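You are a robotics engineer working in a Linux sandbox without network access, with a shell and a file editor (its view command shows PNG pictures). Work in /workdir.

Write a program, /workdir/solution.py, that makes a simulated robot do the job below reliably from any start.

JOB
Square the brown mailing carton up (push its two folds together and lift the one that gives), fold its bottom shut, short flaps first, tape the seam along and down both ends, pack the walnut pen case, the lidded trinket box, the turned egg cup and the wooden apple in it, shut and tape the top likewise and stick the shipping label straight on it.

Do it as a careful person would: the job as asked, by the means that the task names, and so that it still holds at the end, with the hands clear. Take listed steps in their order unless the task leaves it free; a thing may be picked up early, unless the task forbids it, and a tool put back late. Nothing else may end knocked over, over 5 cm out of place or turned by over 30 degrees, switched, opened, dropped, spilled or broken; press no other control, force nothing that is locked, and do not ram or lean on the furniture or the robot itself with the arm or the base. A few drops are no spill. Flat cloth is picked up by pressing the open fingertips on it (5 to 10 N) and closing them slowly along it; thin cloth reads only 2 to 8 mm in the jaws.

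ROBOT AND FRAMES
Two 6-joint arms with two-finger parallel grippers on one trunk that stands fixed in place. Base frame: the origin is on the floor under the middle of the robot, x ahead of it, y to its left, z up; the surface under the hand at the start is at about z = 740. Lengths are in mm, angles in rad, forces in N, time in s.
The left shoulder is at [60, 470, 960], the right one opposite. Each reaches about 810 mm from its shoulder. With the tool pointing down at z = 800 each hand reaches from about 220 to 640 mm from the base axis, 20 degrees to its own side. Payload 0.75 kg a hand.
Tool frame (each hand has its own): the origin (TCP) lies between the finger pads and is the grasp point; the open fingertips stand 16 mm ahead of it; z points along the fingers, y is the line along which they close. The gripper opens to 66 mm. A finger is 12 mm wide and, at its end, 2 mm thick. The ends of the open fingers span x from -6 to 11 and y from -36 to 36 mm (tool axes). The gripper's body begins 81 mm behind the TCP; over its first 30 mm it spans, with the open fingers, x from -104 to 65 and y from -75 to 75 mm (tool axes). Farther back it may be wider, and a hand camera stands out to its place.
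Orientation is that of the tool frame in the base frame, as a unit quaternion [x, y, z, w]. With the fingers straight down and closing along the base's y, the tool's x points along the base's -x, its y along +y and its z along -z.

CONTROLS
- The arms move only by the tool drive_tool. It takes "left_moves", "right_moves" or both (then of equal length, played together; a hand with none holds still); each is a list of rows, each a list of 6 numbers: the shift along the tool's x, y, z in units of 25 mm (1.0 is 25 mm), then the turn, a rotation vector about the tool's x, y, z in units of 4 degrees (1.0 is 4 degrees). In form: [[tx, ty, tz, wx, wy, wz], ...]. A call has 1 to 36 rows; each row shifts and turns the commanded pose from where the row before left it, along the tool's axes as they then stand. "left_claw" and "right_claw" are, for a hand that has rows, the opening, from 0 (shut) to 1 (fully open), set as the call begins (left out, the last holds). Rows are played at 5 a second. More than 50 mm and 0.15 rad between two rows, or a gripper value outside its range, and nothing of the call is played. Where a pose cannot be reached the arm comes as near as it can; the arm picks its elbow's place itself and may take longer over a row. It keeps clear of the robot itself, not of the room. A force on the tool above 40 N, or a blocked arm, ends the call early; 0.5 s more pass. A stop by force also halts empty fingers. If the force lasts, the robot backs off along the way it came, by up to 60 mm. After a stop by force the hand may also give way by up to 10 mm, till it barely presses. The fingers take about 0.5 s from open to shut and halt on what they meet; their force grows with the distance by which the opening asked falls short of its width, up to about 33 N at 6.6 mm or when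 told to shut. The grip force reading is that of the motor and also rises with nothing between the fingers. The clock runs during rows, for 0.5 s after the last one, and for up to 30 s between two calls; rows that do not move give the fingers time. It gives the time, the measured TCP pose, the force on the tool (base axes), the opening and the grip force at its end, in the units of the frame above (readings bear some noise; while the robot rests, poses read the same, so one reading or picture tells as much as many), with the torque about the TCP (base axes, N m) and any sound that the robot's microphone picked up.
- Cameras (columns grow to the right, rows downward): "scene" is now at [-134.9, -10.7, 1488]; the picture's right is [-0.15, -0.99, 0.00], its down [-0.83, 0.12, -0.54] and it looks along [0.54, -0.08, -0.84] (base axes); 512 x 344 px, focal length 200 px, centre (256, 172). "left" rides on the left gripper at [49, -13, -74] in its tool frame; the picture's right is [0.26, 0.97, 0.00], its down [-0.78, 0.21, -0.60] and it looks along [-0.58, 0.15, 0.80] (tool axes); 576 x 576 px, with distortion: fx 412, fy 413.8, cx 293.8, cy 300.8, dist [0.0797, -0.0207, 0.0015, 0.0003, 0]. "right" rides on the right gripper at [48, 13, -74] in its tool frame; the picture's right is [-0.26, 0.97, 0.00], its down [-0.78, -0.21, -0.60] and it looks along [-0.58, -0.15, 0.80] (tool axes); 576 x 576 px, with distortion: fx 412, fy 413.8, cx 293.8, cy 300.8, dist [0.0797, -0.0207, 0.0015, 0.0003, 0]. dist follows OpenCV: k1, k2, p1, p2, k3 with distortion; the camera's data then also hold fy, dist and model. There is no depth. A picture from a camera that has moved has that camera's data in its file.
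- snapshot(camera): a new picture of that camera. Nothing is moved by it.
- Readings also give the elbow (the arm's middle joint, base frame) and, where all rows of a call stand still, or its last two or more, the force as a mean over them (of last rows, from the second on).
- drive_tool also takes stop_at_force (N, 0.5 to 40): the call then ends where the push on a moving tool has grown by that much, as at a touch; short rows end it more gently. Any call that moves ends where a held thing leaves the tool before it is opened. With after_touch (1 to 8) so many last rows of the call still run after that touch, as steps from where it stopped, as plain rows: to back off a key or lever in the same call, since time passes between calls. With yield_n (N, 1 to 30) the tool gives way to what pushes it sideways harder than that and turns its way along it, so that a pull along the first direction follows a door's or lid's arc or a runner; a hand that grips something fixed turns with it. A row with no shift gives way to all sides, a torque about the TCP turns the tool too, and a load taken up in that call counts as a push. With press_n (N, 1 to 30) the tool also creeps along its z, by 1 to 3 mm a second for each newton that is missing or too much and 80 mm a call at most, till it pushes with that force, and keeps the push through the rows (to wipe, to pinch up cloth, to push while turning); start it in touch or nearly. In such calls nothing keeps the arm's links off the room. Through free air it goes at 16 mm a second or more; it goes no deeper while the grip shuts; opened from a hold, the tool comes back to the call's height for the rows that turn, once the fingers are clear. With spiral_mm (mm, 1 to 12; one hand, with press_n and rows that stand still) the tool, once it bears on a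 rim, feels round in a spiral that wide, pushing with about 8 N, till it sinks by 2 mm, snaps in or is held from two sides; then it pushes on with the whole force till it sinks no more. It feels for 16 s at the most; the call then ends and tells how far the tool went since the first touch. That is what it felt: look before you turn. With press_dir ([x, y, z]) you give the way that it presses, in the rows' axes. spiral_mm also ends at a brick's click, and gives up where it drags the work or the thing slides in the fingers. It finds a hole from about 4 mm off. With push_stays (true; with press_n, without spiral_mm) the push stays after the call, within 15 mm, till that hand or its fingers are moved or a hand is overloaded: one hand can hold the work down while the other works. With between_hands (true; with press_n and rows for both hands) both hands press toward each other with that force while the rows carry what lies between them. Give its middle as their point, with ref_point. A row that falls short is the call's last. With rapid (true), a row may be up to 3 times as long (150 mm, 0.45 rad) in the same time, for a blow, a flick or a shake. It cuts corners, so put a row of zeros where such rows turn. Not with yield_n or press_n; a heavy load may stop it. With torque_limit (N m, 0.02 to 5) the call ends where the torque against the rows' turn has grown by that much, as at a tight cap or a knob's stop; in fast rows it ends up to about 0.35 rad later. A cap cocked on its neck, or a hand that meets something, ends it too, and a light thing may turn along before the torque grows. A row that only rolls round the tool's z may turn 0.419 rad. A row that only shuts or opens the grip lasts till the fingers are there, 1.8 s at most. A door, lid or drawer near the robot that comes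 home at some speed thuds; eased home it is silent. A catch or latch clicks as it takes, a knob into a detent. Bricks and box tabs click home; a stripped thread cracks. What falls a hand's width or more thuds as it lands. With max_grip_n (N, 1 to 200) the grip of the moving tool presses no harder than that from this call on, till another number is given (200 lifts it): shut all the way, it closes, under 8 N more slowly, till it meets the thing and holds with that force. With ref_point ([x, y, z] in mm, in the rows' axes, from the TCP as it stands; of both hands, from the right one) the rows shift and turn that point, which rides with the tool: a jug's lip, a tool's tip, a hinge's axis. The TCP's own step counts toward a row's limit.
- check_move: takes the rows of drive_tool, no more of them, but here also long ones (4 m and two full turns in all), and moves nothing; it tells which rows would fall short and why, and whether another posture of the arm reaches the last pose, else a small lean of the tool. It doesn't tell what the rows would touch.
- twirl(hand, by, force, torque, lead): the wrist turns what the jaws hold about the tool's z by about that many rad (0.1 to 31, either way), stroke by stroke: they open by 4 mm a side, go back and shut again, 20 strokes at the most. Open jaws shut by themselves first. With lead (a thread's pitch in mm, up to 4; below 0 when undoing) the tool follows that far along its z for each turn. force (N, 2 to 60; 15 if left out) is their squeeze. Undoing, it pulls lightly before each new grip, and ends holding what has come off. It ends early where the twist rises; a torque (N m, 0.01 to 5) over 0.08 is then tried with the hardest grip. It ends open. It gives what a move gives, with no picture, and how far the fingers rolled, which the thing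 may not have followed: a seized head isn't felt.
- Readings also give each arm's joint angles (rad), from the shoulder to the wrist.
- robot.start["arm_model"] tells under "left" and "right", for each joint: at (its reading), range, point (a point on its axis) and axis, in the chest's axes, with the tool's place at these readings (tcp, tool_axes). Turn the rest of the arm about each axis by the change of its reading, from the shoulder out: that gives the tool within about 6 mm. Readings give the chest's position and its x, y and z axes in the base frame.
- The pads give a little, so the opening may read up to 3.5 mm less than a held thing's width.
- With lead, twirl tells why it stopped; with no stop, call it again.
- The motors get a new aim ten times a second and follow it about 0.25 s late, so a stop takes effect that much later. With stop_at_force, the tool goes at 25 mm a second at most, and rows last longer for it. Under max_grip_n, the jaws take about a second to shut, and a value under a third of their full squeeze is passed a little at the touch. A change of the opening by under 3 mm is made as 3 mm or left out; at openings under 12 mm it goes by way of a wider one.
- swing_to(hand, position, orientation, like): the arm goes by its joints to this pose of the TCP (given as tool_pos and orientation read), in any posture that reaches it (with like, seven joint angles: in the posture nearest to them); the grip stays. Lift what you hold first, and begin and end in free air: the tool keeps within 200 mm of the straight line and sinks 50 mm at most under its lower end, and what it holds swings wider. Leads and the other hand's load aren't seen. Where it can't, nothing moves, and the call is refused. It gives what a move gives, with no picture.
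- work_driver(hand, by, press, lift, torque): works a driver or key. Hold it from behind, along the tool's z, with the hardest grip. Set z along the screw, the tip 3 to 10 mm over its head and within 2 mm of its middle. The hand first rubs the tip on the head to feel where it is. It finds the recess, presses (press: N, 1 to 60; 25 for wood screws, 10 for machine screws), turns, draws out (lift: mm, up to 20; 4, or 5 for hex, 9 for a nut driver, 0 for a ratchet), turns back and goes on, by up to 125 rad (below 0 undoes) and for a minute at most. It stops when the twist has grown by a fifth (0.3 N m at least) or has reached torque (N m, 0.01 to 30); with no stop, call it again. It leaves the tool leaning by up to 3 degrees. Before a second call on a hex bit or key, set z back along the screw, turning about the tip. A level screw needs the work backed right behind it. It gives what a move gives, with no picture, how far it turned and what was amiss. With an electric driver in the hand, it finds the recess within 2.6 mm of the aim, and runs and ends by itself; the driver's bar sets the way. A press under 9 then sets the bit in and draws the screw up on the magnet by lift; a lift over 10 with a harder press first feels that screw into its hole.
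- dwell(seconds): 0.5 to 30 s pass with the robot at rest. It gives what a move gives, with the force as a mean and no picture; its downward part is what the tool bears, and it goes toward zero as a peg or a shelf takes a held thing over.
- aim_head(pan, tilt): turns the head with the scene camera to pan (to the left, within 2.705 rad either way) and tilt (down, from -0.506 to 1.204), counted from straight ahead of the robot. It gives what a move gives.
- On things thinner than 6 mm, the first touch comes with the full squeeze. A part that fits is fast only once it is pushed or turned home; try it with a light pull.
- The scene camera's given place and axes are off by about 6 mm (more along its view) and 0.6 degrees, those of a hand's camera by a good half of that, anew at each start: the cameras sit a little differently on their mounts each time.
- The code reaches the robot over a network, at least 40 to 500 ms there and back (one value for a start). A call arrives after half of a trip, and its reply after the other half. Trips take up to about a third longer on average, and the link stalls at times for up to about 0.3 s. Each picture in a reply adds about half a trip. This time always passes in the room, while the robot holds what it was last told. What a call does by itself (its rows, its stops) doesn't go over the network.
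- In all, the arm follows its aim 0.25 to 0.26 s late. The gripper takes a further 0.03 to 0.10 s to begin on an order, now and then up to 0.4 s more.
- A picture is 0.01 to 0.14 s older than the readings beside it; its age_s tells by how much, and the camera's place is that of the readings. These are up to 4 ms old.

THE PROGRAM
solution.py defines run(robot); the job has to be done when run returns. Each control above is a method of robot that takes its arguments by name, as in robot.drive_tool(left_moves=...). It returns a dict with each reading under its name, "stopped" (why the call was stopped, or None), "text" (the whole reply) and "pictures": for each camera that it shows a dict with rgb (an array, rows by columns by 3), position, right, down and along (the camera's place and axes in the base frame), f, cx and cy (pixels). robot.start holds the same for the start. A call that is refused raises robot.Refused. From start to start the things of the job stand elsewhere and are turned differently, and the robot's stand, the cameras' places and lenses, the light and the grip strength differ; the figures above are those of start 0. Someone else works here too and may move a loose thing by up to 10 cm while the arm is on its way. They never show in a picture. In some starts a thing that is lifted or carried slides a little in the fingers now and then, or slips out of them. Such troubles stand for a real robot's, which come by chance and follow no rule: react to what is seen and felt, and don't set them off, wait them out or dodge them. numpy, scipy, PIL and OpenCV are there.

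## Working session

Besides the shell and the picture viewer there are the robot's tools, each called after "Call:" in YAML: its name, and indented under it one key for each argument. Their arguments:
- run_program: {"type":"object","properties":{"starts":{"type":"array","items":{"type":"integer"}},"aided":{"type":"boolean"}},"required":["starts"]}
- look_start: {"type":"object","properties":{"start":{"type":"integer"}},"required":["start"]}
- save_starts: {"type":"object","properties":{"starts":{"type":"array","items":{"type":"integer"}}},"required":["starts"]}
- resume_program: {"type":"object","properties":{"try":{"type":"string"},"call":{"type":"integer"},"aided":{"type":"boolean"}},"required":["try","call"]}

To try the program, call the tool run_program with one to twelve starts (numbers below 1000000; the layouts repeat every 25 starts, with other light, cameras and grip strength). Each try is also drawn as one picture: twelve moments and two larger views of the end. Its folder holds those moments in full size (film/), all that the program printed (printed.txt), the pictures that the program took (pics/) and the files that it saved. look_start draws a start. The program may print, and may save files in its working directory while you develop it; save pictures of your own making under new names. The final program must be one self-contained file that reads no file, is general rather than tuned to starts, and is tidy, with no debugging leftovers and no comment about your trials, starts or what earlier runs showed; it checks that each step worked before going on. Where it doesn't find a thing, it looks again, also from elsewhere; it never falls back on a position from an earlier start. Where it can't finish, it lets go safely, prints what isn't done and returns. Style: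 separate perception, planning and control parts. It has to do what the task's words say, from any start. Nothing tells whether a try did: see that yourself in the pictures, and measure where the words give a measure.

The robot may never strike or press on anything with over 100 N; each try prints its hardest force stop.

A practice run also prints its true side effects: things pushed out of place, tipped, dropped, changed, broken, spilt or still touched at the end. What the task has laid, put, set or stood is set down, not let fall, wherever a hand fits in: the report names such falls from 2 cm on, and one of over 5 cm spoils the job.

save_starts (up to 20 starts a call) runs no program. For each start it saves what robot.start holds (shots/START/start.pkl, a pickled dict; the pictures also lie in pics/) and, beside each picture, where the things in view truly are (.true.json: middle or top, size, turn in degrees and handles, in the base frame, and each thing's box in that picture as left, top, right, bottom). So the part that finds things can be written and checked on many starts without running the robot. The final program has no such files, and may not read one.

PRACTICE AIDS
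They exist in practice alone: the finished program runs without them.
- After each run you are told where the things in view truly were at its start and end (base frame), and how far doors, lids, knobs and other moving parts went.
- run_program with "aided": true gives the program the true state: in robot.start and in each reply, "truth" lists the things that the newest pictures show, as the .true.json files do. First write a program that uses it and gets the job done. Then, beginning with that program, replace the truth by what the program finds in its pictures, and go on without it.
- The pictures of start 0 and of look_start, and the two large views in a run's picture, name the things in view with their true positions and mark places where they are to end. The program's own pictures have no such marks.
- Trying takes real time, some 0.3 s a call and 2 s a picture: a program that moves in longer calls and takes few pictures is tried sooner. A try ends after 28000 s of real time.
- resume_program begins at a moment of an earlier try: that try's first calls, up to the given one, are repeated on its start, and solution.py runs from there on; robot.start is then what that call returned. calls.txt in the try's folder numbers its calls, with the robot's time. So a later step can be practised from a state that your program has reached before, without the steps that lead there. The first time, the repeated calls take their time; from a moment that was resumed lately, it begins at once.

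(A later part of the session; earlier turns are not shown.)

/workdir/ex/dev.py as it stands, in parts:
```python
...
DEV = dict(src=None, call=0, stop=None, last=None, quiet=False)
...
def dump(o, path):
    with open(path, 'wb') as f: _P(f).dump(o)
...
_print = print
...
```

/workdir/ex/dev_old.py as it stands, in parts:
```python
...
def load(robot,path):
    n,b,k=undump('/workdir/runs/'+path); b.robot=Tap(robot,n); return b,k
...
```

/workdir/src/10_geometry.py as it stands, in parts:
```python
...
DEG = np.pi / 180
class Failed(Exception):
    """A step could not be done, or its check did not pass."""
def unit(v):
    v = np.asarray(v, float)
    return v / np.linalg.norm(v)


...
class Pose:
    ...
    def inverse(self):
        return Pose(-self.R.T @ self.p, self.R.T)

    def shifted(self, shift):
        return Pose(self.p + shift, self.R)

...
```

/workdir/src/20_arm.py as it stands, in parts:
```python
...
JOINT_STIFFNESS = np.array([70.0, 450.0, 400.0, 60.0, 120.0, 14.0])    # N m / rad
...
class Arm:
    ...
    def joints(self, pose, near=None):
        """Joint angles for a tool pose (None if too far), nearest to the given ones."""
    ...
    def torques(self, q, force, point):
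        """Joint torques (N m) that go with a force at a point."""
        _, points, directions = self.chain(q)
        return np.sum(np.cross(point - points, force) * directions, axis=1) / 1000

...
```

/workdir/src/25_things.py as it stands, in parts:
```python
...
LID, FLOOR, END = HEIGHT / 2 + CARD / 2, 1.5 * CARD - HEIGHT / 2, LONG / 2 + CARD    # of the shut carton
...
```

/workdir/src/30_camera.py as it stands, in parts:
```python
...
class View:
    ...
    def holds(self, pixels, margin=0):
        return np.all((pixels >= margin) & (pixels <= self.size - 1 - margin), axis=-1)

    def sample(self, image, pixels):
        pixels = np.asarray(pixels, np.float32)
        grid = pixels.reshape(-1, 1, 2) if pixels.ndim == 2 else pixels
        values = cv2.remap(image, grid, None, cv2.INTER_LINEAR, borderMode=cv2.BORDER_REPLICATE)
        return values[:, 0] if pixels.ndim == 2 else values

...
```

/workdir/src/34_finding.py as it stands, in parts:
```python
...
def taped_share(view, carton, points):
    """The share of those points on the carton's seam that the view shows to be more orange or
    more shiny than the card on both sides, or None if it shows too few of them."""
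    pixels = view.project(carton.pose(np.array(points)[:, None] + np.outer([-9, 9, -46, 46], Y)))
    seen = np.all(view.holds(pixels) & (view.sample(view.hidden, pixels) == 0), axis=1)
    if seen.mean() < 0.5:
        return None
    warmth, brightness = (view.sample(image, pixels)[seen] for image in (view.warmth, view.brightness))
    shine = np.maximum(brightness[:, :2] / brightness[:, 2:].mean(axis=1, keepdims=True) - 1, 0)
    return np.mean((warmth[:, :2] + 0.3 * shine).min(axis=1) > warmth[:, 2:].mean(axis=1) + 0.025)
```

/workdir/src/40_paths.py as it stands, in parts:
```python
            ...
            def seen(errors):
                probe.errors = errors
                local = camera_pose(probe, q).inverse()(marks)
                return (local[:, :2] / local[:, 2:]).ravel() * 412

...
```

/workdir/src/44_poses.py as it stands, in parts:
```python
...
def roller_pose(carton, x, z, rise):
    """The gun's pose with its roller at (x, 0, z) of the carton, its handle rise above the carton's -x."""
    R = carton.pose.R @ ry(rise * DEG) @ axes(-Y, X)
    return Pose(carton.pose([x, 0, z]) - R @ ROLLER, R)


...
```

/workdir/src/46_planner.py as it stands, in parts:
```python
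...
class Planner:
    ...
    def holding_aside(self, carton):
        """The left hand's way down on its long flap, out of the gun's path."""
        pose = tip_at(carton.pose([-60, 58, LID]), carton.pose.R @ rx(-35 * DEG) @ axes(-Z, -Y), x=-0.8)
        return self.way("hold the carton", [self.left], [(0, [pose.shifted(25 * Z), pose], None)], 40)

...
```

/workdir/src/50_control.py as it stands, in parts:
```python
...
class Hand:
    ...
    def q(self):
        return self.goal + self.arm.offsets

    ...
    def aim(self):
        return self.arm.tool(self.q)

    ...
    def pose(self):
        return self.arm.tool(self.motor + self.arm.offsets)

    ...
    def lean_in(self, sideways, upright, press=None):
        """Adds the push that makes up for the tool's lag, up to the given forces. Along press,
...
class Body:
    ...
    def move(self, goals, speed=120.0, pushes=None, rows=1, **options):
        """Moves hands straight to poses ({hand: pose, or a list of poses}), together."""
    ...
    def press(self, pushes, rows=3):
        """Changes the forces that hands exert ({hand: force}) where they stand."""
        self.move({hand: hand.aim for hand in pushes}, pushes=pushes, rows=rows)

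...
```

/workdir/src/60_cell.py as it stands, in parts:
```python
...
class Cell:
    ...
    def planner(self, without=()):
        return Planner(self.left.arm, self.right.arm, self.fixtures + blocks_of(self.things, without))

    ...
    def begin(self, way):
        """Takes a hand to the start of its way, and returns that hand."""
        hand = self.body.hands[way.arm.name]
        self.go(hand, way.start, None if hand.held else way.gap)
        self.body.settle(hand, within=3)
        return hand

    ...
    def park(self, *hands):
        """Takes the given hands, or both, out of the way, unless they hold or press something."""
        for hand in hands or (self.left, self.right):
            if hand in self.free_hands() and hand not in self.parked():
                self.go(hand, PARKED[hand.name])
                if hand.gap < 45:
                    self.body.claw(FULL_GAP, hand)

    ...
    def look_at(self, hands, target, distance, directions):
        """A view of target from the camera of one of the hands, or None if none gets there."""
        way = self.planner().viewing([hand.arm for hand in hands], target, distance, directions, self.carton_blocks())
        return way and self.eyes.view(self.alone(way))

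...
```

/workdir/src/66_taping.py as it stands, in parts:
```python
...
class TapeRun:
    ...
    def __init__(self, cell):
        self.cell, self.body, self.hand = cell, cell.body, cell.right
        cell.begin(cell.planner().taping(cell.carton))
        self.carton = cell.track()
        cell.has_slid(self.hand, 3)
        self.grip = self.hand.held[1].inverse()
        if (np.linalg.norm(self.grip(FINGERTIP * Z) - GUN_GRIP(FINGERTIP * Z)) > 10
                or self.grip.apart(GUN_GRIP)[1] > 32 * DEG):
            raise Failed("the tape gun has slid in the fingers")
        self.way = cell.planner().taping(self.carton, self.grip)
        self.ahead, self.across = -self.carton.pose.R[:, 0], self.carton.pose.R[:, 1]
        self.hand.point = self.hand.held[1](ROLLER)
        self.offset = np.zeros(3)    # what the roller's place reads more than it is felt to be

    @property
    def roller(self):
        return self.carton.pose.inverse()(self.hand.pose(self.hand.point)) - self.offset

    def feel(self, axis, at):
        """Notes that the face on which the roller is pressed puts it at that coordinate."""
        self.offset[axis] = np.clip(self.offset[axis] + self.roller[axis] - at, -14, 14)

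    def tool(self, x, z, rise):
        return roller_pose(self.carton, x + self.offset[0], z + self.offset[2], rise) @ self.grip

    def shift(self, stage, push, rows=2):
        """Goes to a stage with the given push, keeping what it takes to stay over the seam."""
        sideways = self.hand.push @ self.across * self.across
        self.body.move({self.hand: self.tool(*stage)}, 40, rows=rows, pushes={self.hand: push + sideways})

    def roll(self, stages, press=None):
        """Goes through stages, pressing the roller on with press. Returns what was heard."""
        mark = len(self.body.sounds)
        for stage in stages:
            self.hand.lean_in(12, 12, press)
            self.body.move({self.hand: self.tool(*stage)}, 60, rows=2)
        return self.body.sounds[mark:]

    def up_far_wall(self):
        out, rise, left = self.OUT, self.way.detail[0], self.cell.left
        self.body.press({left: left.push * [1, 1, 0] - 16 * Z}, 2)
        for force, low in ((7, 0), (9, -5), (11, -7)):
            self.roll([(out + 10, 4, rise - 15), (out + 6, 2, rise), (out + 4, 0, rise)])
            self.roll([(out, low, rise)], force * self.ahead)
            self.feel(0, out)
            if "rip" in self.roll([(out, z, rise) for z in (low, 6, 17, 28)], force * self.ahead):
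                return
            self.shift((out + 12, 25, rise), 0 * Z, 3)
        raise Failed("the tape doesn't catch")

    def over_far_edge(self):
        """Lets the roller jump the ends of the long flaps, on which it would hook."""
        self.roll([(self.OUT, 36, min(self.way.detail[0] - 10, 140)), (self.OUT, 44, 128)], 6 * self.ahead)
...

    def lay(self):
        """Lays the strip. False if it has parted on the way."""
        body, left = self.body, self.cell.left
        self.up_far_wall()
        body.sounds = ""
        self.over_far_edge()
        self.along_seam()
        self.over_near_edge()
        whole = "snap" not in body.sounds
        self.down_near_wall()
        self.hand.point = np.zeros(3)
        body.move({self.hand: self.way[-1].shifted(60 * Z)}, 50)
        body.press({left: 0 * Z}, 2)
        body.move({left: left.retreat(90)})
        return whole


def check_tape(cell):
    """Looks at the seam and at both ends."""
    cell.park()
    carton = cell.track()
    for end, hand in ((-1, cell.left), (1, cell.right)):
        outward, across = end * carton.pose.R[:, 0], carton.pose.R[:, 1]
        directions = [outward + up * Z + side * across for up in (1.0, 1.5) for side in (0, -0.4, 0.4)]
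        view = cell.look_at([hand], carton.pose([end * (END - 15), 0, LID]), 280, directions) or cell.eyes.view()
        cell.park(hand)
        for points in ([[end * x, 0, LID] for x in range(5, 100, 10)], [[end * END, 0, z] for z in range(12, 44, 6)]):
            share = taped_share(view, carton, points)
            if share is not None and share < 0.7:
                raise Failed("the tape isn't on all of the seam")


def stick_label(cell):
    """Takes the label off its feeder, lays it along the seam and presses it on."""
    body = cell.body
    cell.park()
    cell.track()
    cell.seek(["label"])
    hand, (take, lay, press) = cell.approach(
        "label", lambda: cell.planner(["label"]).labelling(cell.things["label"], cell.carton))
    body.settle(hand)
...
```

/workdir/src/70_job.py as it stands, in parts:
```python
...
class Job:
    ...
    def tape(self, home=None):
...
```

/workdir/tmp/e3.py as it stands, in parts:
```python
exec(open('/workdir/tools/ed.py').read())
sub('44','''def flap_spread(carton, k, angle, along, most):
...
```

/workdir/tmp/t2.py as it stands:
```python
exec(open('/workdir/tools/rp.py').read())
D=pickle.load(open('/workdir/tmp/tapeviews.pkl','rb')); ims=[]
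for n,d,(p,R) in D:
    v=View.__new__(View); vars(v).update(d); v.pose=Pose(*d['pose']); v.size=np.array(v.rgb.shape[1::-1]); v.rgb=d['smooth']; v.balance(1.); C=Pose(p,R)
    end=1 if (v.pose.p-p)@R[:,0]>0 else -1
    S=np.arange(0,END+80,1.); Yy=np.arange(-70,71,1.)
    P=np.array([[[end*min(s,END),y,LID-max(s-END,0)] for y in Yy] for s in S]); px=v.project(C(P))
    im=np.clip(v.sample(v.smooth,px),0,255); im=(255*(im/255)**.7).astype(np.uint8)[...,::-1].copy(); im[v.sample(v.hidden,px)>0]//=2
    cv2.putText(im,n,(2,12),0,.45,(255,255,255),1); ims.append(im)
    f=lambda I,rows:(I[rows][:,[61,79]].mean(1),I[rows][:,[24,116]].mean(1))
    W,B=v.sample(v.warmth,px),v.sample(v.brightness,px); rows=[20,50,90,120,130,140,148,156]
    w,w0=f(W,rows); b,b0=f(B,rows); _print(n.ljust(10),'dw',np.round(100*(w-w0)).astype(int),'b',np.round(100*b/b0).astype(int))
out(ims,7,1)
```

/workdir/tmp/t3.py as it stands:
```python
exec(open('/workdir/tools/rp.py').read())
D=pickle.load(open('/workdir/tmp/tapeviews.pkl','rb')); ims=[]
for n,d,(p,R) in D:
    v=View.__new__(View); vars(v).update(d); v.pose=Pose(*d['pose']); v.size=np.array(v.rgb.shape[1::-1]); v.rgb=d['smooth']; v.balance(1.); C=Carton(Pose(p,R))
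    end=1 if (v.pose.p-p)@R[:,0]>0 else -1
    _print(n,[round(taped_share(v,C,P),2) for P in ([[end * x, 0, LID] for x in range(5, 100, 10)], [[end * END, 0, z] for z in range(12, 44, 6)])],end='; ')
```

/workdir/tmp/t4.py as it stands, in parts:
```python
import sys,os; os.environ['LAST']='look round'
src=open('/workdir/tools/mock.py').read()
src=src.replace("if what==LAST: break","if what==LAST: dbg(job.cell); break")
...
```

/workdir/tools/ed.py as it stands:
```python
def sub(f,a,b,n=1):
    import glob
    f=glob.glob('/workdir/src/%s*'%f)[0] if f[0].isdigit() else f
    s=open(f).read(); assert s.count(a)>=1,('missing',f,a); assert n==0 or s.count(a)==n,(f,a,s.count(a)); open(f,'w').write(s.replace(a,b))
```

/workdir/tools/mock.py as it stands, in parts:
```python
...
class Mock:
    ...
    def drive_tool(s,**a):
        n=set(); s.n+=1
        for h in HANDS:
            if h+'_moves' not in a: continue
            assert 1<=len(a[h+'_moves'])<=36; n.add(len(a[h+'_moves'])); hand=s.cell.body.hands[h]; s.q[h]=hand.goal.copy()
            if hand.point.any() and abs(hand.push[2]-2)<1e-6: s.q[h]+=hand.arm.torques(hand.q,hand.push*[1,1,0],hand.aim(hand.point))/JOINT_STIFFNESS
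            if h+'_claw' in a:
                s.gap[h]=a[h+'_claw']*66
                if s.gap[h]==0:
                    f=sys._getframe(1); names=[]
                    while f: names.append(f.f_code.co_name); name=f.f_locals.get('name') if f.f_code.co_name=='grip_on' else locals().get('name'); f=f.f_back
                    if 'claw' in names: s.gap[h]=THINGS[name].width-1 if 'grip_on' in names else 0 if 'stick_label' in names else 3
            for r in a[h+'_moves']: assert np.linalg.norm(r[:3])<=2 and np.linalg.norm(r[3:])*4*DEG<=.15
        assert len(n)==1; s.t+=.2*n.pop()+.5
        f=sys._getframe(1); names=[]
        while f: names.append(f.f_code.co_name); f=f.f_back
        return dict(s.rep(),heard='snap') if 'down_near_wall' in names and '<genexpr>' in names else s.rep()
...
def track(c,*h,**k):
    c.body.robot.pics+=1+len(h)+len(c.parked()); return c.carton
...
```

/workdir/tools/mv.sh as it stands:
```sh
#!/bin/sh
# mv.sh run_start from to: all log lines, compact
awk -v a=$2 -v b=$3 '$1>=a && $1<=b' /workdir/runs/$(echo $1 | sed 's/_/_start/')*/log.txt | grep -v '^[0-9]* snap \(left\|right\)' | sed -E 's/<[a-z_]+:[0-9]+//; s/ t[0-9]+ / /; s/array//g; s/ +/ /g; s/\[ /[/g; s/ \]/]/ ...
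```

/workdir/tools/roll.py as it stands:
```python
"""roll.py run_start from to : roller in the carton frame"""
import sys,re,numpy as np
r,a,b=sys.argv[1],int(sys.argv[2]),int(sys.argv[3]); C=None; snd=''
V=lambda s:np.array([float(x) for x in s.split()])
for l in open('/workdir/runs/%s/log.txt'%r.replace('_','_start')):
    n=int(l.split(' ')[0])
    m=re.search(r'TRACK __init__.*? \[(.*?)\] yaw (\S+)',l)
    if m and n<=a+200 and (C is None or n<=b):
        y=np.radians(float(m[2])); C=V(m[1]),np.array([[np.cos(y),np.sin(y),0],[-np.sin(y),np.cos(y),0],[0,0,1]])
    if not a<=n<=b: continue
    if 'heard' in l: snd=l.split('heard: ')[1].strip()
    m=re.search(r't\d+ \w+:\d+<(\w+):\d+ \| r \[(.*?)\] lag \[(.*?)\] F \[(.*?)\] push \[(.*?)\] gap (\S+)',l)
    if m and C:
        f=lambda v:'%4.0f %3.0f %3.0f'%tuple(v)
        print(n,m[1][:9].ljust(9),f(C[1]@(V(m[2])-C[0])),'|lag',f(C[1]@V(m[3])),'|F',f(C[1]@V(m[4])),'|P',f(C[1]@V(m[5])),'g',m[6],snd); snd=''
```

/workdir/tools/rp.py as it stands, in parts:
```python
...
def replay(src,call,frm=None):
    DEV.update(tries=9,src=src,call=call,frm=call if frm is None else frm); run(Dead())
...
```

View /workdir/tmp/m.png

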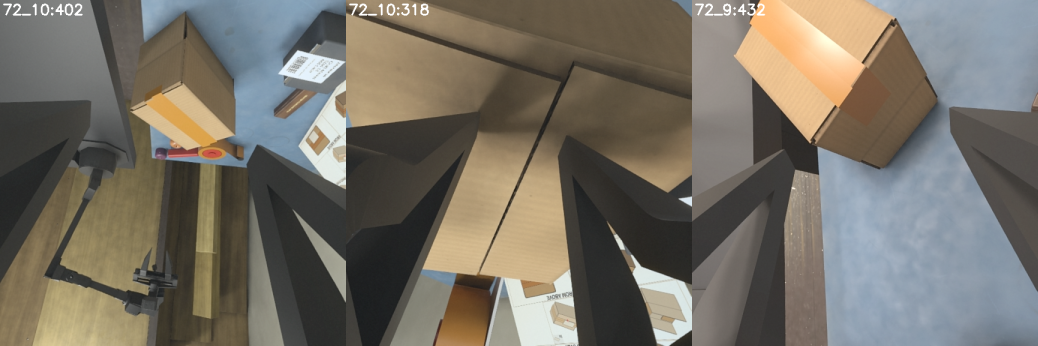

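```bash
cd /workdir && python3 tools/roll.py 072_9 357 382; echo; python3 tools/roll.py 072_1 451 470;  echo; python3 tools/roll.py 072_3 946 962
```

```text
357 up_far_wa  129  -4  -3 |lag    1   4   7 |F   -2  -4  -2 |P   -0  -0  -1 g 21.7 
358 up_far_wa  126  -2   1 |lag    0   2   1 |F   -1  -2  -1 |P    0   1   1 g 21.7 
359 up_far_wa  128  -0   1 |lag   -3   0  -1 |F    1  -1  -3 |P    0   2   1 g 21.7 
360 up_far_wa  112  -2  -0 |lag    8   2   0 |F    7   2  -6 |P   -7   3   1 g 21.7 
361 up_far_wa  112  -0   1 |lag    0   1  -1 |F    8   2  -7 |P   -7   4   1 g 21.7 
362 up_far_wa  112  -1   2 |lag    0   1   4 |F    7   2  -8 |P   -7   4   0 g 21.7 
363 up_far_wa  111  -1  13 |lag    1   1   4 |F    8   2  -8 |P   -7   5   1 g 21.7 rip
364 up_far_wa  111   0  27 |lag    1  -0   1 |F    9   3  -8 |P   -7   5   2 g 21.7 rip
365 over_far_  110   2  39 |lag    2  -2  -3 |F    8   3  -7 |P   -6   5   2 g 21.7 rip
366 over_far_  109   0  43 |lag    3  -0   1 |F    8   3  -6 |P   -6   4   2 g 21.7 
367 over_far_  109  -1  50 |lag    1   1   2 |F    7   4  -6 |P   -4   4   2 g 21.7 
368 over_far_  108  -2  50 |lag    1   2   5 |F    6   1  -7 |P   -5   4   2 g 21.7 
369 over_far_  108  -1  53 |lag    1   1   5 |F    5   1  -7 |P   -5   4   2 g 21.7 
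370 over_far_   76  -2  69 |lag   33   2  -8 |F   -1   1  -7 |P   -6   4   2 g 21.7 rip
371 over_far_   76  -2  63 |lag    3   2   1 |F    2   4  -1 |P   -0   4  -5 g 21.7 rip
372 over_far_   77  -3  62 |lag    2   3   2 |F   -0  -2   0 |P   -0   5  -8 g 21.7 
373 over_far_   77  -1  62 |lag   -0   1   2 |F    1   1  -1 |P    0   6  -8 g 21.7 
374 over_far_   77  -1  63 |lag   -0   1   2 |F    0   0  -2 |P    0   6  -8 g 21.7 
379 along_sea   81   0  63 |lag    4  -0   1 |F    0  -3   2 |P   -0   7  -8 g 21.7 
380 along_sea   86   2  64 |lag   -1  -2   0 |F    0  -3   2 |P    0   7  -8 g 21.7 rip
381 along_sea   77   2  64 |lag   -7  -2   1 |F    2  -3   3 |P    0   6  -8 g 21.7 rip
382 along_sea   40   2  63 |lag   -2  -1   1 |F    2  -2   4 |P   -1   5  -8 g 21.7 rip

451 up_far_wa  131  -2  -4 |lag   -1   2   8 |F   -1  -2  -2 |P   -0  -0  -1 g 21.8 
452 up_far_wa  127   1   2 |lag   -0  -1   0 |F   -1  -2  -3 |P   -0   0   1 g 21.8 
453 up_far_wa  126  -0   2 |lag   -2   0  -2 |F    0   0  -3 |P   -0  -1   1 g 21.8 
454 up_far_wa  118  -3  -0 |lag    3   3   0 |F    7   1  -6 |P   -7  -0   1 g 21.8 
455 up_far_wa  117  -0  -1 |lag    1   1   1 |F    8   1  -7 |P   -7   1   1 g 21.8 
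456 up_far_wa  117  -0   2 |lag    1   0   4 |F    8   2  -8 |P   -7   2   1 g 21.9 
457 up_far_wa  115  -3  11 |lag    2   3   6 |F    7   3  -8 |P   -7   2   2 g 22.4 
458 up_far_wa  115  -1  28 |lag    3   1  -0 |F    7   2 -10 |P   -7   3   3 g 22.4 rip
459 over_far_  108   0  42 |lag   10  -0  -6 |F    6   3  -7 |P   -6   4   3 g 23.0 
460 over_far_  104  -1  45 |lag   14   1  -1 |F    6   3  -7 |P   -6   4   1 g 23.0 
461 over_far_  102   0  54 |lag   13  -0  -2 |F    4   3  -6 |P   -4   4   2 g 23.0 
462 over_far_  102  -2  55 |lag   13   2  -0 |F    2  -0  -6 |P   -5   4   2 g 23.0 
463 over_far_  101   0  58 |lag   14   0  -0 |F    4   1  -7 |P   -5   4   2 g 23.0 
464 over_far_  101   0  62 |lag   13  -0  -1 |F    3   0  -8 |P   -6   4   2 g 23.0 
465 over_far_  100   0  66 |lag   15  -0  -2 |F    3   1  -7 |P   -6   4   2 g 23.0 
466 over_far_   94   1  74 |lag   20  -1  -6 |F    4   2  -7 |P   -6   4   2 g 23.2 
467 over_far_   94   1  73 |lag   20  -1  -5 |F    3   0  -6 |P   -7   4   2 g 23.2 
468 over_far_   94   1  74 |lag   21  -1  -6 |F    3   1  -7 |P   -7   4   2 g 23.2 
469 over_far_   94   1  74 |lag   21  -1  -6 |F    4   1  -6 |P   -7   4   2 g 23.2 
470 over_far_   93   1  74 |lag   21  -1  -6 |F    4   2  -5 |P   -8   4   2 g 23.2 

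946 up_far_wa  126   2   2 |lag   -1  -2  -2 |F    1   0  -2 |P    0   1   0 g 21.7 
947 up_far_wa  118  -1  -1 |lag    3   1   1 |F    9   3  -6 |P   -7  -0  -0 g 21.7 rip, snap, rip
948 up_far_wa  117  -1   0 |lag    0   1   0 |F    9   1  -8 |P   -7   0   0 g 21.7 
949 up_far_wa  117  -1   2 |lag    1   1   4 |F    8   3  -8 |P   -7   1  -0 g 21.7 
950 up_far_wa  117  -1  11 |lag    1   1   6 |F    7   2 -10 |P   -7   1   1 g 21.7 snap, rip
951 up_far_wa  115  -0  26 |lag    2   0   2 |F    8   2  -9 |P   -7   1   2 g 22.0 rip
952 over_far_  114   1  43 |lag    4  -1  -7 |F    7   2  -7 |P   -6   1   3 g 22.0 rip
953 over_far_  113  -0  45 |lag    5   0  -1 |F    8   3  -7 |P   -6   1   1 g 22.1 
954 over_far_  106   3  62 |lag    9  -2 -10 |F    5   3  -5 |P   -5   1   2 g 22.1 rip
955 over_far_  106   2  62 |lag    9  -2  -7 |F    5   2  -6 |P   -5   1   2 g 22.1 
956 over_far_  105   1  64 |lag   10  -1  -6 |F    4   0  -5 |P   -5   1   2 g 22.1 
957 over_far_   81  -1  69 |lag   34   1  -8 |F    0   0  -7 |P   -6   1   2 g 21.7 
958 over_far_   82  -2  64 |lag    3   2   0 |F    2   4  -2 |P   -1   1  -5 g 21.7 
959 over_far_   82  -2  63 |lag    3   2   1 |F    2   4  -2 |P   -0   2  -8 g 21.7 rip
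960 over_far_   82  -1  63 |lag    0   1   1 |F    1   4  -2 |P    0   3  -8 g 21.7 
961 over_far_   82  -3  63 |lag    0   3   1 |F    0   4  -1 |P   -0   3  -8 g 21.7 
```

```bash
cd /workdir && cat > tmp/t1.py <<'EOF'
import os; os.environ['OLD']='072'
exec(open('/workdir/tools/rp.py').read())
DATA=[]
_ts=taped_share
def taped_share(view,carton,points):
    if not DATA or DATA[-1][1] is not view: DATA.append((DEV['src']+':%d'%TAP.n,view,copy.deepcopy(carton)))
    return _ts(view,carton,points)
for src,a,b in (('72_9',320,835),('72_3',400,520)):
    try: replay(src,b,a)
    except BaseException as e: _print('exc',repr(e))
U={}
for n,v,c in DATA: U[n]=(n,dict(rgb=v.rgb,smooth=v.smooth,pose=(v.pose.p,v.pose.R),focal=v.focal,centre=v.centre,dist=v.dist,hidden=v.hidden,hand=v.hand),(c.pose.p,c.pose.R))
pickle.dump(list(U.values()),open('/workdir/tmp/tapeviews.pkl','wb')); _print(list(U))
EOF
grep STEP runs/072_start9/log.txt | head -7; grep STEP runs/072_start3/log.txt | sed -n 5,7p; timeout 560 python3 tmp/t1.py 2>&1 | tail -1 | cut -c1-300; python3 tmp/t2.py
```

```text
0 STEP 0 look round t0
43 STEP 1 make room t94
138 STEP 2 square the carton up t266
190 STEP 3 stand it bottom up t368
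214 STEP 4 fold the bottom shut t405
303 STEP 5 tape the bottom t539
834 STEP 6 tip the carton over t1524
298 STEP 4 fold the bottom shut t626
394 STEP 5 tape the bottom t786
522 STEP 6 tip the carton over t1060
['72_9:429', '72_9:433', '72_9:568', '72_9:571', '72_9:705', '72_9:708', '72_9:831', '72_9:834', '72_3:514']
72_9:429   dw [19 19 19 15 15 14 14 14] b [86 83 85 83 86 89 90 91]
72_9:433   dw [-1 -1  4  6  6  5  5  5] b [109 111 104  95  95  96  96  97]
72_9:568   dw [19 19 19 16 15 15 14 14] b [86 84 85 83 86 89 89 89]
72_9:571   dw [-1 -1  4  5  5  6  6  6] b [114 116 106  92  93  92  93  93]
72_9:705   dw [19 19 19 16 15 15 14 14] b [85 84 85 82 86 89 89 89]
72_9:708   dw [-3 -3  4  5  6  5  6  6] b [115 116 106  92  92  93  93  93]
72_9:831   dw [19 19 19 16 15 15 15 14] b [85 83 85 82 85 88 88 89]
72_9:834   dw [-2 -2  4  6  6  6  5  6] b [118 120 107  92  93  93  93  93]
72_3:514   dw [18 19 18 14 14 12 12 11] b [85 83 86 88 87 90 89 90]
```

```bash
cd /workdir && python3 tools/roll.py 072_8 383 409 | cut -c1-100; echo; python3 tools/roll.py 072_10 323 348 | awk 'NR<3 || NR>4' | cut -c1-100; grep HELD runs/072_start8/log.txt | head -3
```

```text
383 up_far_wa  114  -3  -2 |lag    6   3   2 |F    7   2  -7 |P   -7  -0   1 g 21.8 
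384 up_far_wa  113  -0   0 |lag    1   0  -0 |F    8   2  -7 |P   -7   1   1 g 22.0 
385 up_far_wa  112  -0   4 |lag    2   0   2 |F    9   3  -8 |P   -7   1   1 g 22.1 
386 up_far_wa  112  -1  13 |lag    2   1   4 |F    9   3  -8 |P   -7   1   2 g 22.2 rip
387 up_far_wa  112  -1  25 |lag    3   1   3 |F    7   2  -8 |P   -7   2   3 g 22.4 rip
388 over_far_  104  -0  42 |lag   10  -0  -6 |F    6   4  -7 |P   -6   2   3 g 22.9 
389 over_far_  102   1  48 |lag   13  -1  -4 |F    5   3  -6 |P   -6   3   2 g 22.9 
390 over_far_   99   0  54 |lag   12  -1  -2 |F    4   3  -6 |P   -4   3   2 g 22.9 
391 over_far_   99  -2  54 |lag   12   2   1 |F    3   2  -8 |P   -5   3   2 g 22.9 
392 over_far_   98  -0  62 |lag   13   0  -4 |F    4  -0  -6 |P   -5   3   2 g 22.9 
393 over_far_   94   2  68 |lag   17  -2  -7 |F    3   1  -6 |P   -6   3   2 g 22.9 rip
394 over_far_   78   1  74 |lag   33  -1 -10 |F    1   1  -6 |P   -6   3   2 g 21.8 
395 over_far_   79  -1  62 |lag    2   1   2 |F    2   4   0 |P   -0   3  -5 g 21.8 rip
396 over_far_   81  -3  61 |lag   -0   2   4 |F   -1   1  -1 |P   -0   3  -8 g 22.0 
397 over_far_   80  -1  60 |lag   -1   1   4 |F    0   0  -2 |P   -0   5  -8 g 22.0 
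398 over_far_   80  -2  60 |lag   -1   2   4 |F   -1  -1  -3 |P    0   5  -8 g 22.0 
403 along_sea   81  -0  61 |lag    4   0   3 |F    1  -2   0 |P   -1   6  -8 g 21.8 
404 along_sea   83  -0  61 |lag    2   0   4 |F    1  -2   1 |P   -0   6  -8 g 21.8 
405 along_sea   77  -0  60 |lag   -7   0   4 |F    2  -3   1 |P    0   6  -8 g 21.8 
406 along_sea   39  -0  60 |lag   -2   0   5 |F    3  -3   1 |P   -1   6  -8 g 21.8 rip
407 along_sea    8   0  59 |lag   -2  -0   5 |F    2  -3   1 |P   -1   6  -8 g 21.8 rip
408 along_sea  -21   3  57 |lag   -5  -3   2 |F    2  -2   2 |P   -1   6  -8 g 21.8 rip
409 along_sea  -56   1  56 |lag   -2  -1   3 |F    3  -1   3 |P   -2   5  -8 g 22.0 rip

323 up_far_wa  116  -1   0 |lag    4   2   0 |F   10   3  -7 |P   -7   2   1 g 21.8 rip
324 up_far_wa  116  -1   0 |lag    0   1  -0 |F    9   3  -7 |P   -7   3   1 g 21.8 
327 up_far_wa  115   0  29 |lag    1   0  -1 |F    8   2 -10 |P   -7   5   3 g 21.8 rip
328 over_far_  113   1  40 |lag    3  -1  -4 |F    7   3  -7 |P   -6   5   3 g 22.1 rip
329 over_far_  108  -0  46 |lag    8   0  -2 |F    7   3  -6 |P   -6   5   2 g 22.4 
330 over_far_  106  -1  52 |lag    7   1  -0 |F    6   4  -7 |P   -5   5   2 g 22.4 
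331 over_far_  106  -2  52 |lag    7   2   2 |F    3   1  -8 |P   -5   5   2 g 22.4 
332 over_far_  102   2  64 |lag   12  -2  -6 |F    4   2  -5 |P   -5   5   2 g 22.4 rip
333 over_far_   78   0  70 |lag   35  -0 -10 |F    1   1  -7 |P   -6   5   2 g 21.8 
334 over_far_   78  -3  63 |lag    5   3   2 |F    1   4  -2 |P   -1   5  -5 g 21.8 rip
335 over_far_   79  -2  61 |lag    3   2   3 |F    1   4   1 |P    0   7  -8 g 21.8 
336 over_far_   81  -1  62 |lag    0   1   2 |F    1   4   0 |P    1   8  -8 g 21.8 
337 over_far_   81  -0  62 |lag   -0   0   2 |F    2   2   0 |P   -0   8  -8 g 21.8 
343 along_sea   84   2  63 |lag    1  -2   2 |F   -1  -2   3 |P    0   9  -8 g 21.8 
344 along_sea   85   1  63 |lag    0  -1   1 |F    0  -1   3 |P    0   8  -8 g 21.8 
345 along_sea   78  -1  62 |lag   -8   1   2 |F    1  -1   2 |P    0   7  -8 g 21.8 
346 along_sea   40   0  62 |lag   -2   0   2 |F    1  -1   2 |P   -1   8  -8 g 21.8 rip
347 along_sea    9   0  62 |lag   -3  -0   2 |F    4  -2   1 |P   -1   8  -8 g 21.8 rip
348 along_sea  -21   2  61 |lag   -5  -2   1 |F    2  -2   3 |P   -2   8  -8 g 21.8 rip
378 HELD (array([1.2, 0. , 3.4]), array([-0. , -5.4, -0. ])) 0.9s
444 HELD (array([0.9, 0. , 4.7]), array([-0., -5., -0.])) 1.4s
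518 HELD (array([-1.9,  0. ,  2.2]), array([-0. , -4.6, -0. ])) 0.9s
```

```bash
cd /workdir && cat > tmp/e1.py <<'EOF'
exec(open('/workdir/tools/ed.py').read())
s=open('/workdir/src/66_taping.py').read()
a=s.index('        self.offset = np.zeros(3)')
b=s.index('    def lay(self)')
new='''        self.offset = np.zeros(3)    # what the roller's place reads more than it is felt to be
        self.snug = self.hand.gap

    @property
    def give(self):
        """How far the roller has yielded, the handle prying the fingers open as it twists."""
        hand, tool = self.hand, self.hand.pose
        lever, weight = tool.R @ hand.point, np.cross(tool.R @ hand.load[1], -hand.load[0] * Z)
        sense = np.sign((weight - np.cross(lever, hand.push)) @ tool.R[:, 2])
        twist = sense * 5 * DEG * np.clip(hand.gap - self.snug, 0, 4)
        return twist * np.cross(tool.R[:, 2], lever) @ self.carton.pose.R

    @property
    def roller(self):
        return self.carton.pose.inverse()(self.hand.pose(self.hand.point)) + self.give - self.offset

    def feel(self, at):
        """Notes that the wall on which the roller is pressed puts it at that x."""
        self.offset[0] = np.clip(self.offset[0] + self.roller[0] - at, -16, 16)

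    def roll(self, stages, press=None):
        """Goes through stages, pressing the roller on with press. Returns what was heard."""
        mark = len(self.body.sounds)
        way = np.zeros(3) if press is None else unit(press) @ self.carton.pose.R
        for x, z, rise in stages:
            self.snug = min(self.snug, self.hand.gap)
            x, _, z = np.array([x, 0, z]) + self.offset - self.give * (1 - np.abs(way))
            self.hand.lean_in(12, 12, press)
            self.body.move({self.hand: roller_pose(self.carton, x, z, rise) @ self.grip}, 60, rows=2)
        return self.body.sounds[mark:]

    def ease(self, stage):
        """Goes to a stage with no push but what it takes to stay over the seam."""
        push = self.hand.push @ self.across * self.across
        pose = roller_pose(self.carton, stage[0] + self.offset[0], *stage[1:]) @ self.grip
        self.body.move({self.hand: pose}, 50, rows=2, pushes={self.hand: push})

    def up_far_wall(self):
        out, rise, left = self.OUT, self.way.detail[0], self.cell.left
        self.body.press({left: left.push * [1, 1, 0] - 16 * Z}, 2)
        for force in (6, 8, 10):
            self.roll([(out + 10, 8, rise - 15), (out + 6, 6, rise), (out + 4, 4, rise)])
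            self.roll([(out, 4, rise)], 0.6 * force * self.ahead)
            self.feel(out)
            self.roll([(out, 4, rise)], force * self.ahead)
            self.feel(out)
            if "rip" in self.roll([(out, z, rise) for z in (8, 19, 30)], force * self.ahead):
                return
            self.ease((out + 12, 25, rise))
        raise Failed("the tape doesn't catch")

    def over_far_edge(self):
        """Lifts the roller over the ends of the long flaps, on which it would hook."""
        out, top, rise = self.OUT, self.TOP, min(self.way.detail[0] - 5, 142)
        self.roll([(out, 38, rise), (out, 45, rise)], 5.5 * self.ahead)
        self.roll([(out, 46, 128)], 1.5 * self.ahead)
        self.feel(out)
        for x in (92, 82):
            self.ease((out + 3, top + 14, 112))
            self.roll([(out - 8, top + 14, 104), (x, top + 13, 96), (x, top + 9, 92)])
            self.roll([(x, top, 90)], -4 * Z)
            self.roll([(x - 4, top, 90)], -8 * Z)
            if self.roller[0] < 100 and self.roller[2] > top - 8:
                return
        raise Failed("the roller doesn't get over the edge")

    def along_seam(self):
        body, left, force = self.body, self.cell.left, 7.5
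        body.move({left: left.aim.shifted(30 * Z)}, 40, pushes={left: 0 * Z})
        aside = self.cell.planner().holding_aside(self.carton)
        self.cell.begin(aside)
        body.move({left: aside[1]}, 40)
        body.press({left: -18 * Z}, 4)
        self.roll([(85, self.TOP, 70), (82, self.TOP, 55), (68, self.TOP, 55)], -force * Z)
        for x in range(38, -91, -32):
            force += 1.5 * ("rip" not in self.roll([(x, self.TOP, 55)], -force * Z))
            if force > 11 or self.roller[0] > x + 20:
                raise Failed("the roller doesn't run along the seam")

    def over_near_edge(self):
        """Rolls on till the roller is felt to drop, and presses it on below the edge. Returns the
        force that makes the tape stick there."""
        out, rise, level = self.OUT, self.way.detail[1], self.roller[2]
        for x in range(-100, -150, -7):
            self.roll([(x, self.TOP - 1, min(rise + 22, 48))], -5.5 * Z)
            if x < -105 and self.roller[2] < level - 7:
                break
        self.offset[0] = min(x + self.offset[0] + out - 6, 0)
        self.ease((-out - 4, 40, rise))
        self.roll([(-out - 3, 37, rise)])
        self.roll([(-out, 36, rise)], -2.5 * self.ahead)
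        for force in (4.8, 4.8, 6.3, 8):
            self.feel(-out)
            if "rip" in self.roll([(-out, 33, rise)], -force * self.ahead):
                break
        return force

    def down_near_wall(self, force):
        """Rolls down and tilts the blade into the tape."""
        out, rise = self.OUT, self.way.detail[1]
        self.feel(-out)
        self.roll([(-out, z, rise) for z in (25, 17, 9, 3)], -force * self.ahead)
        cut = any(self.roll([(-out, z, angle)], -force * self.ahead).endswith("snap")
                  for z, force in ((5, 3.5), (16, 5), (28, 6)) for angle in (40, 48, 55, 62, 68))
        self.body.move({self.hand: self.way[-1]}, 30, pushes={self.hand: 0 * Z})
        if not cut:
            raise Failed("the blade doesn't cut the tape")

'''
s=s[:a]+new+s[b:]
s=s.replace('''        self.over_near_edge()
        whole = "snap" not in body.sounds
        self.down_near_wall()
''','''        force = self.over_near_edge()
        whole = "snap" not in body.sounds
        self.down_near_wall(force)
''')
a=s.index('def check_tape'); b=s.index('def stick_label')
s=s[:a]+'''def check_tape(cell):
    """Looks at the seam from both ends. Glare may hide the tape on top from one of them."""
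    cell.park()
    carton, seam, ends = cell.track(), [], []
    for end, hand in ((-1, cell.left), (1, cell.right)):
        outward, across = end * carton.pose.R[:, 0], carton.pose.R[:, 1]
        directions = [outward + up * Z + side * across for up in (1.0, 1.5) for side in (0, -0.4, 0.4)]
        view = cell.look_at([hand], carton.pose([end * (END - 15), 0, LID]), 280, directions) or cell.eyes.view()
        cell.park(hand)
        seam.append(taped_share(view, carton, [[x, 0, LID] for x in range(-95, 100, 10)]))
        ends.append(taped_share(view, carton, [[end * END, 0, z] for z in range(16, 44, 5)]))
    if min(max(seam), *ends) < 0.7:
        raise Failed("the tape isn't on all of the seam")


'''+s[b:]
open('/workdir/src/66_taping.py','w').write(s)
sub('34','''    more shiny than the card on both sides, or None if it shows too few of them."""''','''    more shiny than the card on both sides. Points that it doesn't show are taken on trust."""''')
sub('34','''    seen = np.all(view.holds(pixels) & (view.sample(view.hidden, pixels) == 0), axis=1)
    if seen.mean() < 0.5:
        return None
    warmth, brightness = (view.sample(image, pixels)[seen] for image in (view.warmth, view.brightness))
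''','''    seen = np.all(view.holds(pixels) & (view.sample(view.hidden, pixels) == 0), axis=1)
    warmth, brightness = (view.sample(image, pixels) for image in (view.warmth, view.brightness))
''')
sub('34','''    return np.mean((warmth[:, :2] + 0.3 * shine).min(axis=1) > warmth[:, 2:].mean(axis=1) + 0.025)''','''    return np.mean(((warmth[:, :2] + 0.3 * shine).min(axis=1) > warmth[:, 2:].mean(axis=1) + 0.025) | ~seen)''')
sub('tools/mock.py','''            if hand.point.any() and abs(hand.push[2]-2)<1e-6: s.q[h]+=hand.arm.torques(hand.q,hand.push*[1,1,0],hand.aim(hand.point))/JOINT_STIFFNESS
''','''            if hand.point.any() and abs(hand.push[2]+5.5)<1e-6 and s.cell.carton.pose.inverse()(hand.aim(hand.point))[0]<-112: s.q[h]=hand.arm.joints(hand.aim.shifted(-12*Z),hand.q)-hand.arm.offsets
''')
EOF
python3 tmp/e1.py; sed -i 's/\[\[end \* x, 0, LID\] for x in range(5, 100, 10)\]/[[x, 0, LID] for x in range(-95, 100, 10)]/; s/range(12, 44, 6)/range(16,44,5)/; s/round(taped_share(v,C,P),2)/round(float(taped_share(v,C,P)),2)/' tmp/t3.py; python3 tmp/t3.py; echo; python3 tools/mock.py 0 8 2>&1 | tail -7
```

```text
72_9:429 [1.0, 1.0]; 72_9:433 [0.6, 1.0]; 72_9:568 [1.0, 1.0]; 72_9:571 [0.75, 1.0]; 72_9:705 [1.0, 1.0]; 72_9:708 [0.5, 1.0]; 72_9:831 [1.0, 1.0]; 72_9:834 [0.9, 1.0]; 72_3:514 [1.0, 1.0]; 
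   workplace [(428, -185, -87)] ['trinket box', 'apple', 'pen case', 'egg cup'] 7s
   workplace as is 0 [] 1s
  OK calls 611 pics 115 t 1155 cpu 20
LAYOUT 8
   workplace [(389, -164, -83), (390, -110, -83)] ['trinket box', 'apple', 'pen case', 'egg cup'] 2s
   workplace as is 0 [] 1s
  OK calls 619 pics 118 t 1151 cpu 15
```

```bash
cd /workdir && W=200 tools/mv.sh 072_10 540 675 | grep -v "roll:\|trace\|hold_shut\|pin_flap\|settle" | head -70
```

```text
540 park:2003| l [329 324 1190] lag [2 1 -2] F [3 -1 2] gap 40
541 claw:1910| l [329 324 1189] lag [2 1 -1] F [3 -1 1] gap 66
543 snap scene fbf=90
545 WAY fold the long flap room 60 cost 0 right
546 begin:1984| r [344 -185 980] lag [2 1 2] F [0 0 1] gap 43
559 snap scene bbf=90 btf=9 bw=87 fbf=90 ftf=-1 lbf=90 rbf=90 rtf=1 rw=93
560 WAY hold the flaps down room 60 cost 0 left
561 begin:1984| l [355 18 988] lag [1 0 1] F [-4 2 0] gap 34
577 park:2003| r [312 -470 1183] lag [0 -0 0] F [2 -1 0] gap 43
578 claw:1910| r [311 -470 1183] lag [1 -0 0] F [3 -1 2] gap 66
579 snap scene bbf=90 btf=8 bw=88 fbf=90 ftf=0 lbf=90 ltf=-0 lw=92 rbf=90
581 snap scene bbf=90 btf=8 bw=88 fbf=90 ftf=0 lbf=90 ltf=-0 lw=92 rbf=90
581 SIGHT tape gun None True [455 -481] 19 err [4 2] 1 age 36 0s
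581 WAY take the tape gun room 22 cost 0 right
583 begin:1984| r [417 -513 877] lag [2 0 1] F [-1 -1 2] gap 49
584 SIGHT tape gun right True [451 -483] 20 err [0 0] 1 age 0 0s
584 WAY take the tape gun room 20 cost 0 right
585 begin:1984| r [414 -515 878] lag [1 1 0] F [4 0 0] gap 49
586 take_gun:2208| r [414 -516 803] lag [1 1 0] F [1 0 2] gap 49
590 take_gun:2210| r [414 -515 769] lag [1 1 -0] F [0 0 1] gap 49
593 claw:1910| r [414 -514 769] lag [1 0 -0] F [3 0 0] gap 21
594 take_gun:2214| r [455 -549 905] lag [-0 0 2] F [2 -2 -6] gap 21
594 WAY tape the seam room 28 cost 6 right
595 begin:1984| r [648 -535 1113] lag [-0 -2 8] F [6 -1 -4] gap 21
597 begin:1984| r [504 -256 1025] lag [1 -1 4] F [3 1 -7] gap 21
599 snap scene bbf=90 btf=8 bw=88 fbf=90 ftf=0 lbf=90 ltf=-0 lw=92 rtf=1
599 TRACK __init__:2618 [353 -86 861] yaw -47 lean 90 [90 90 90 90] err [2 -2 0] spread 1 yaw 0 0s
600 snap scene bbf=90 btf=8 bw=88 fbf=90 ftf=0 lbf=90 ltf=-0 lw=92 rtf=1
601 HELD (([-2, 0 , 7]), ([0 , -9, -0])) 0s
601 WAY tape the seam there is no room or reach to tape the seam
601 PRINT Trouble with the step 'tape the bottom': there is no room or reach to tape the seam.
601 at attempt:2876 > tape:2858 > __init__:2624 > taping:1501 > way:1340
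601 PRINT failed at call 601
602 release:2241| r [505 -257 1031] lag [0 -0 -1] F [0 0 -7] gap 21
602 WAY take the tape gun room 16 cost 0 right
603 lay_gun:2222| r [636 -482 1133] lag [0 0 4] F [2 0 -7] gap 21
605 lay_gun:2222| r [454 -550 906] lag [-0 -0 1] F [2 -1 -3] gap 21
608 snap scene bbf=90 bw=88 fbf=90 ftf=0 lbf=90 ltf=-0 lw=92 rw=92
609 HELD (([3, 0 , -1]), ([-0 , 1, 0])) 0s
610 lay_gun:2226| r [421 -517 801] lag [-0 0 -0] F [3 0 -6] gap 21
611 lay_gun:2228| r [414 -516 769] lag [0 0 -0] F [0 -1 6] gap 21
612 lay_gun:2230| r [414 -516 769] lag [0 0 -0] F [-2 0 9] gap 21
613 claw:1910| r [414 -516 769] lag [0 0 -0] F [1 0 0] gap 49
614 lay_gun:2232| r [397 -521 879] lag [-0 -0 -1] F [0 0 -2] gap 49
616 park:2003| r [311 -469 1184] lag [1 -1 -0] F [1 0 -2] gap 49
618 release:2241| l [301 -29 930] lag [0 1 1] F [0 3 4] gap 34
619 claw:1910| l [301 -29 930] lag [0 1 1] F [0 2 3] gap 34
620 release:2248| l [289 -17 1014] lag [3 0 0] F [0 0 -2] gap 34
621 park:2003| l [330 324 1189] lag [1 1 -1] F [3 0 2] gap 34
622 claw:1910| l [330 324 1189] lag [2 1 -1] F [2 -1 1] gap 66
624 snap scene fbf=90
626 WAY fold the long flap room 60 cost 0 right
627 begin:1984| r [344 -186 981] lag [1 1 1] F [0 0 2] gap 43
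639 snap scene bbf=90 btf=8 bw=88 fbf=90 ftf=-0 lbf=90 rbf=90 rtf=1 rw=92
640 WAY hold the flaps down room 60 cost 0 left
641 begin:1984| l [354 17 988] lag [1 1 1] F [-4 3 0] gap 34
657 park:2003| r [312 -469 1183] lag [0 -0 0] F [2 0 1] gap 43
658 claw:1910| r [311 -470 1183] lag [1 0 0] F [2 0 1] gap 65
659 snap scene bbf=90 btf=7 bw=88 fbf=90 ftf=2 lbf=90 ltf=-0 lw=92 rbf=90
661 snap scene bbf=90 btf=7 bw=88 fbf=90 ftf=2 lbf=90 ltf=-0 lw=92 rbf=90
661 SIGHT tape gun None True [455 -482] 19 err [4 2] 0 age 35 0s
661 WAY take the tape gun room 23 cost 0 right
663 begin:1984| r [417 -513 877] lag [1 0 1] F [0 -1 1] gap 49
664 SIGHT tape gun right True [451 -484] 19 err [0 0] 1 age 0 0s
664 WAY take the tape gun room 20 cost 0 right
665 begin:1984| r [414 -515 879] lag [1 0 -0] F [5 0 -1] gap 49
666 take_gun:2208| r [413 -516 803] lag [1 1 0] F [1 0 2] gap 49
668 take_gun:2210| r [415 -513 769] lag [0 -1 0] F [0 0 2] gap 49
672 claw:1910| r [417 -514 769] lag [-1 -0 -0] F [-4 0 1] gap 21
673 take_gun:2214| r [455 -550 905] lag [-0 0 1] F [0 0 -6] gap 21
```

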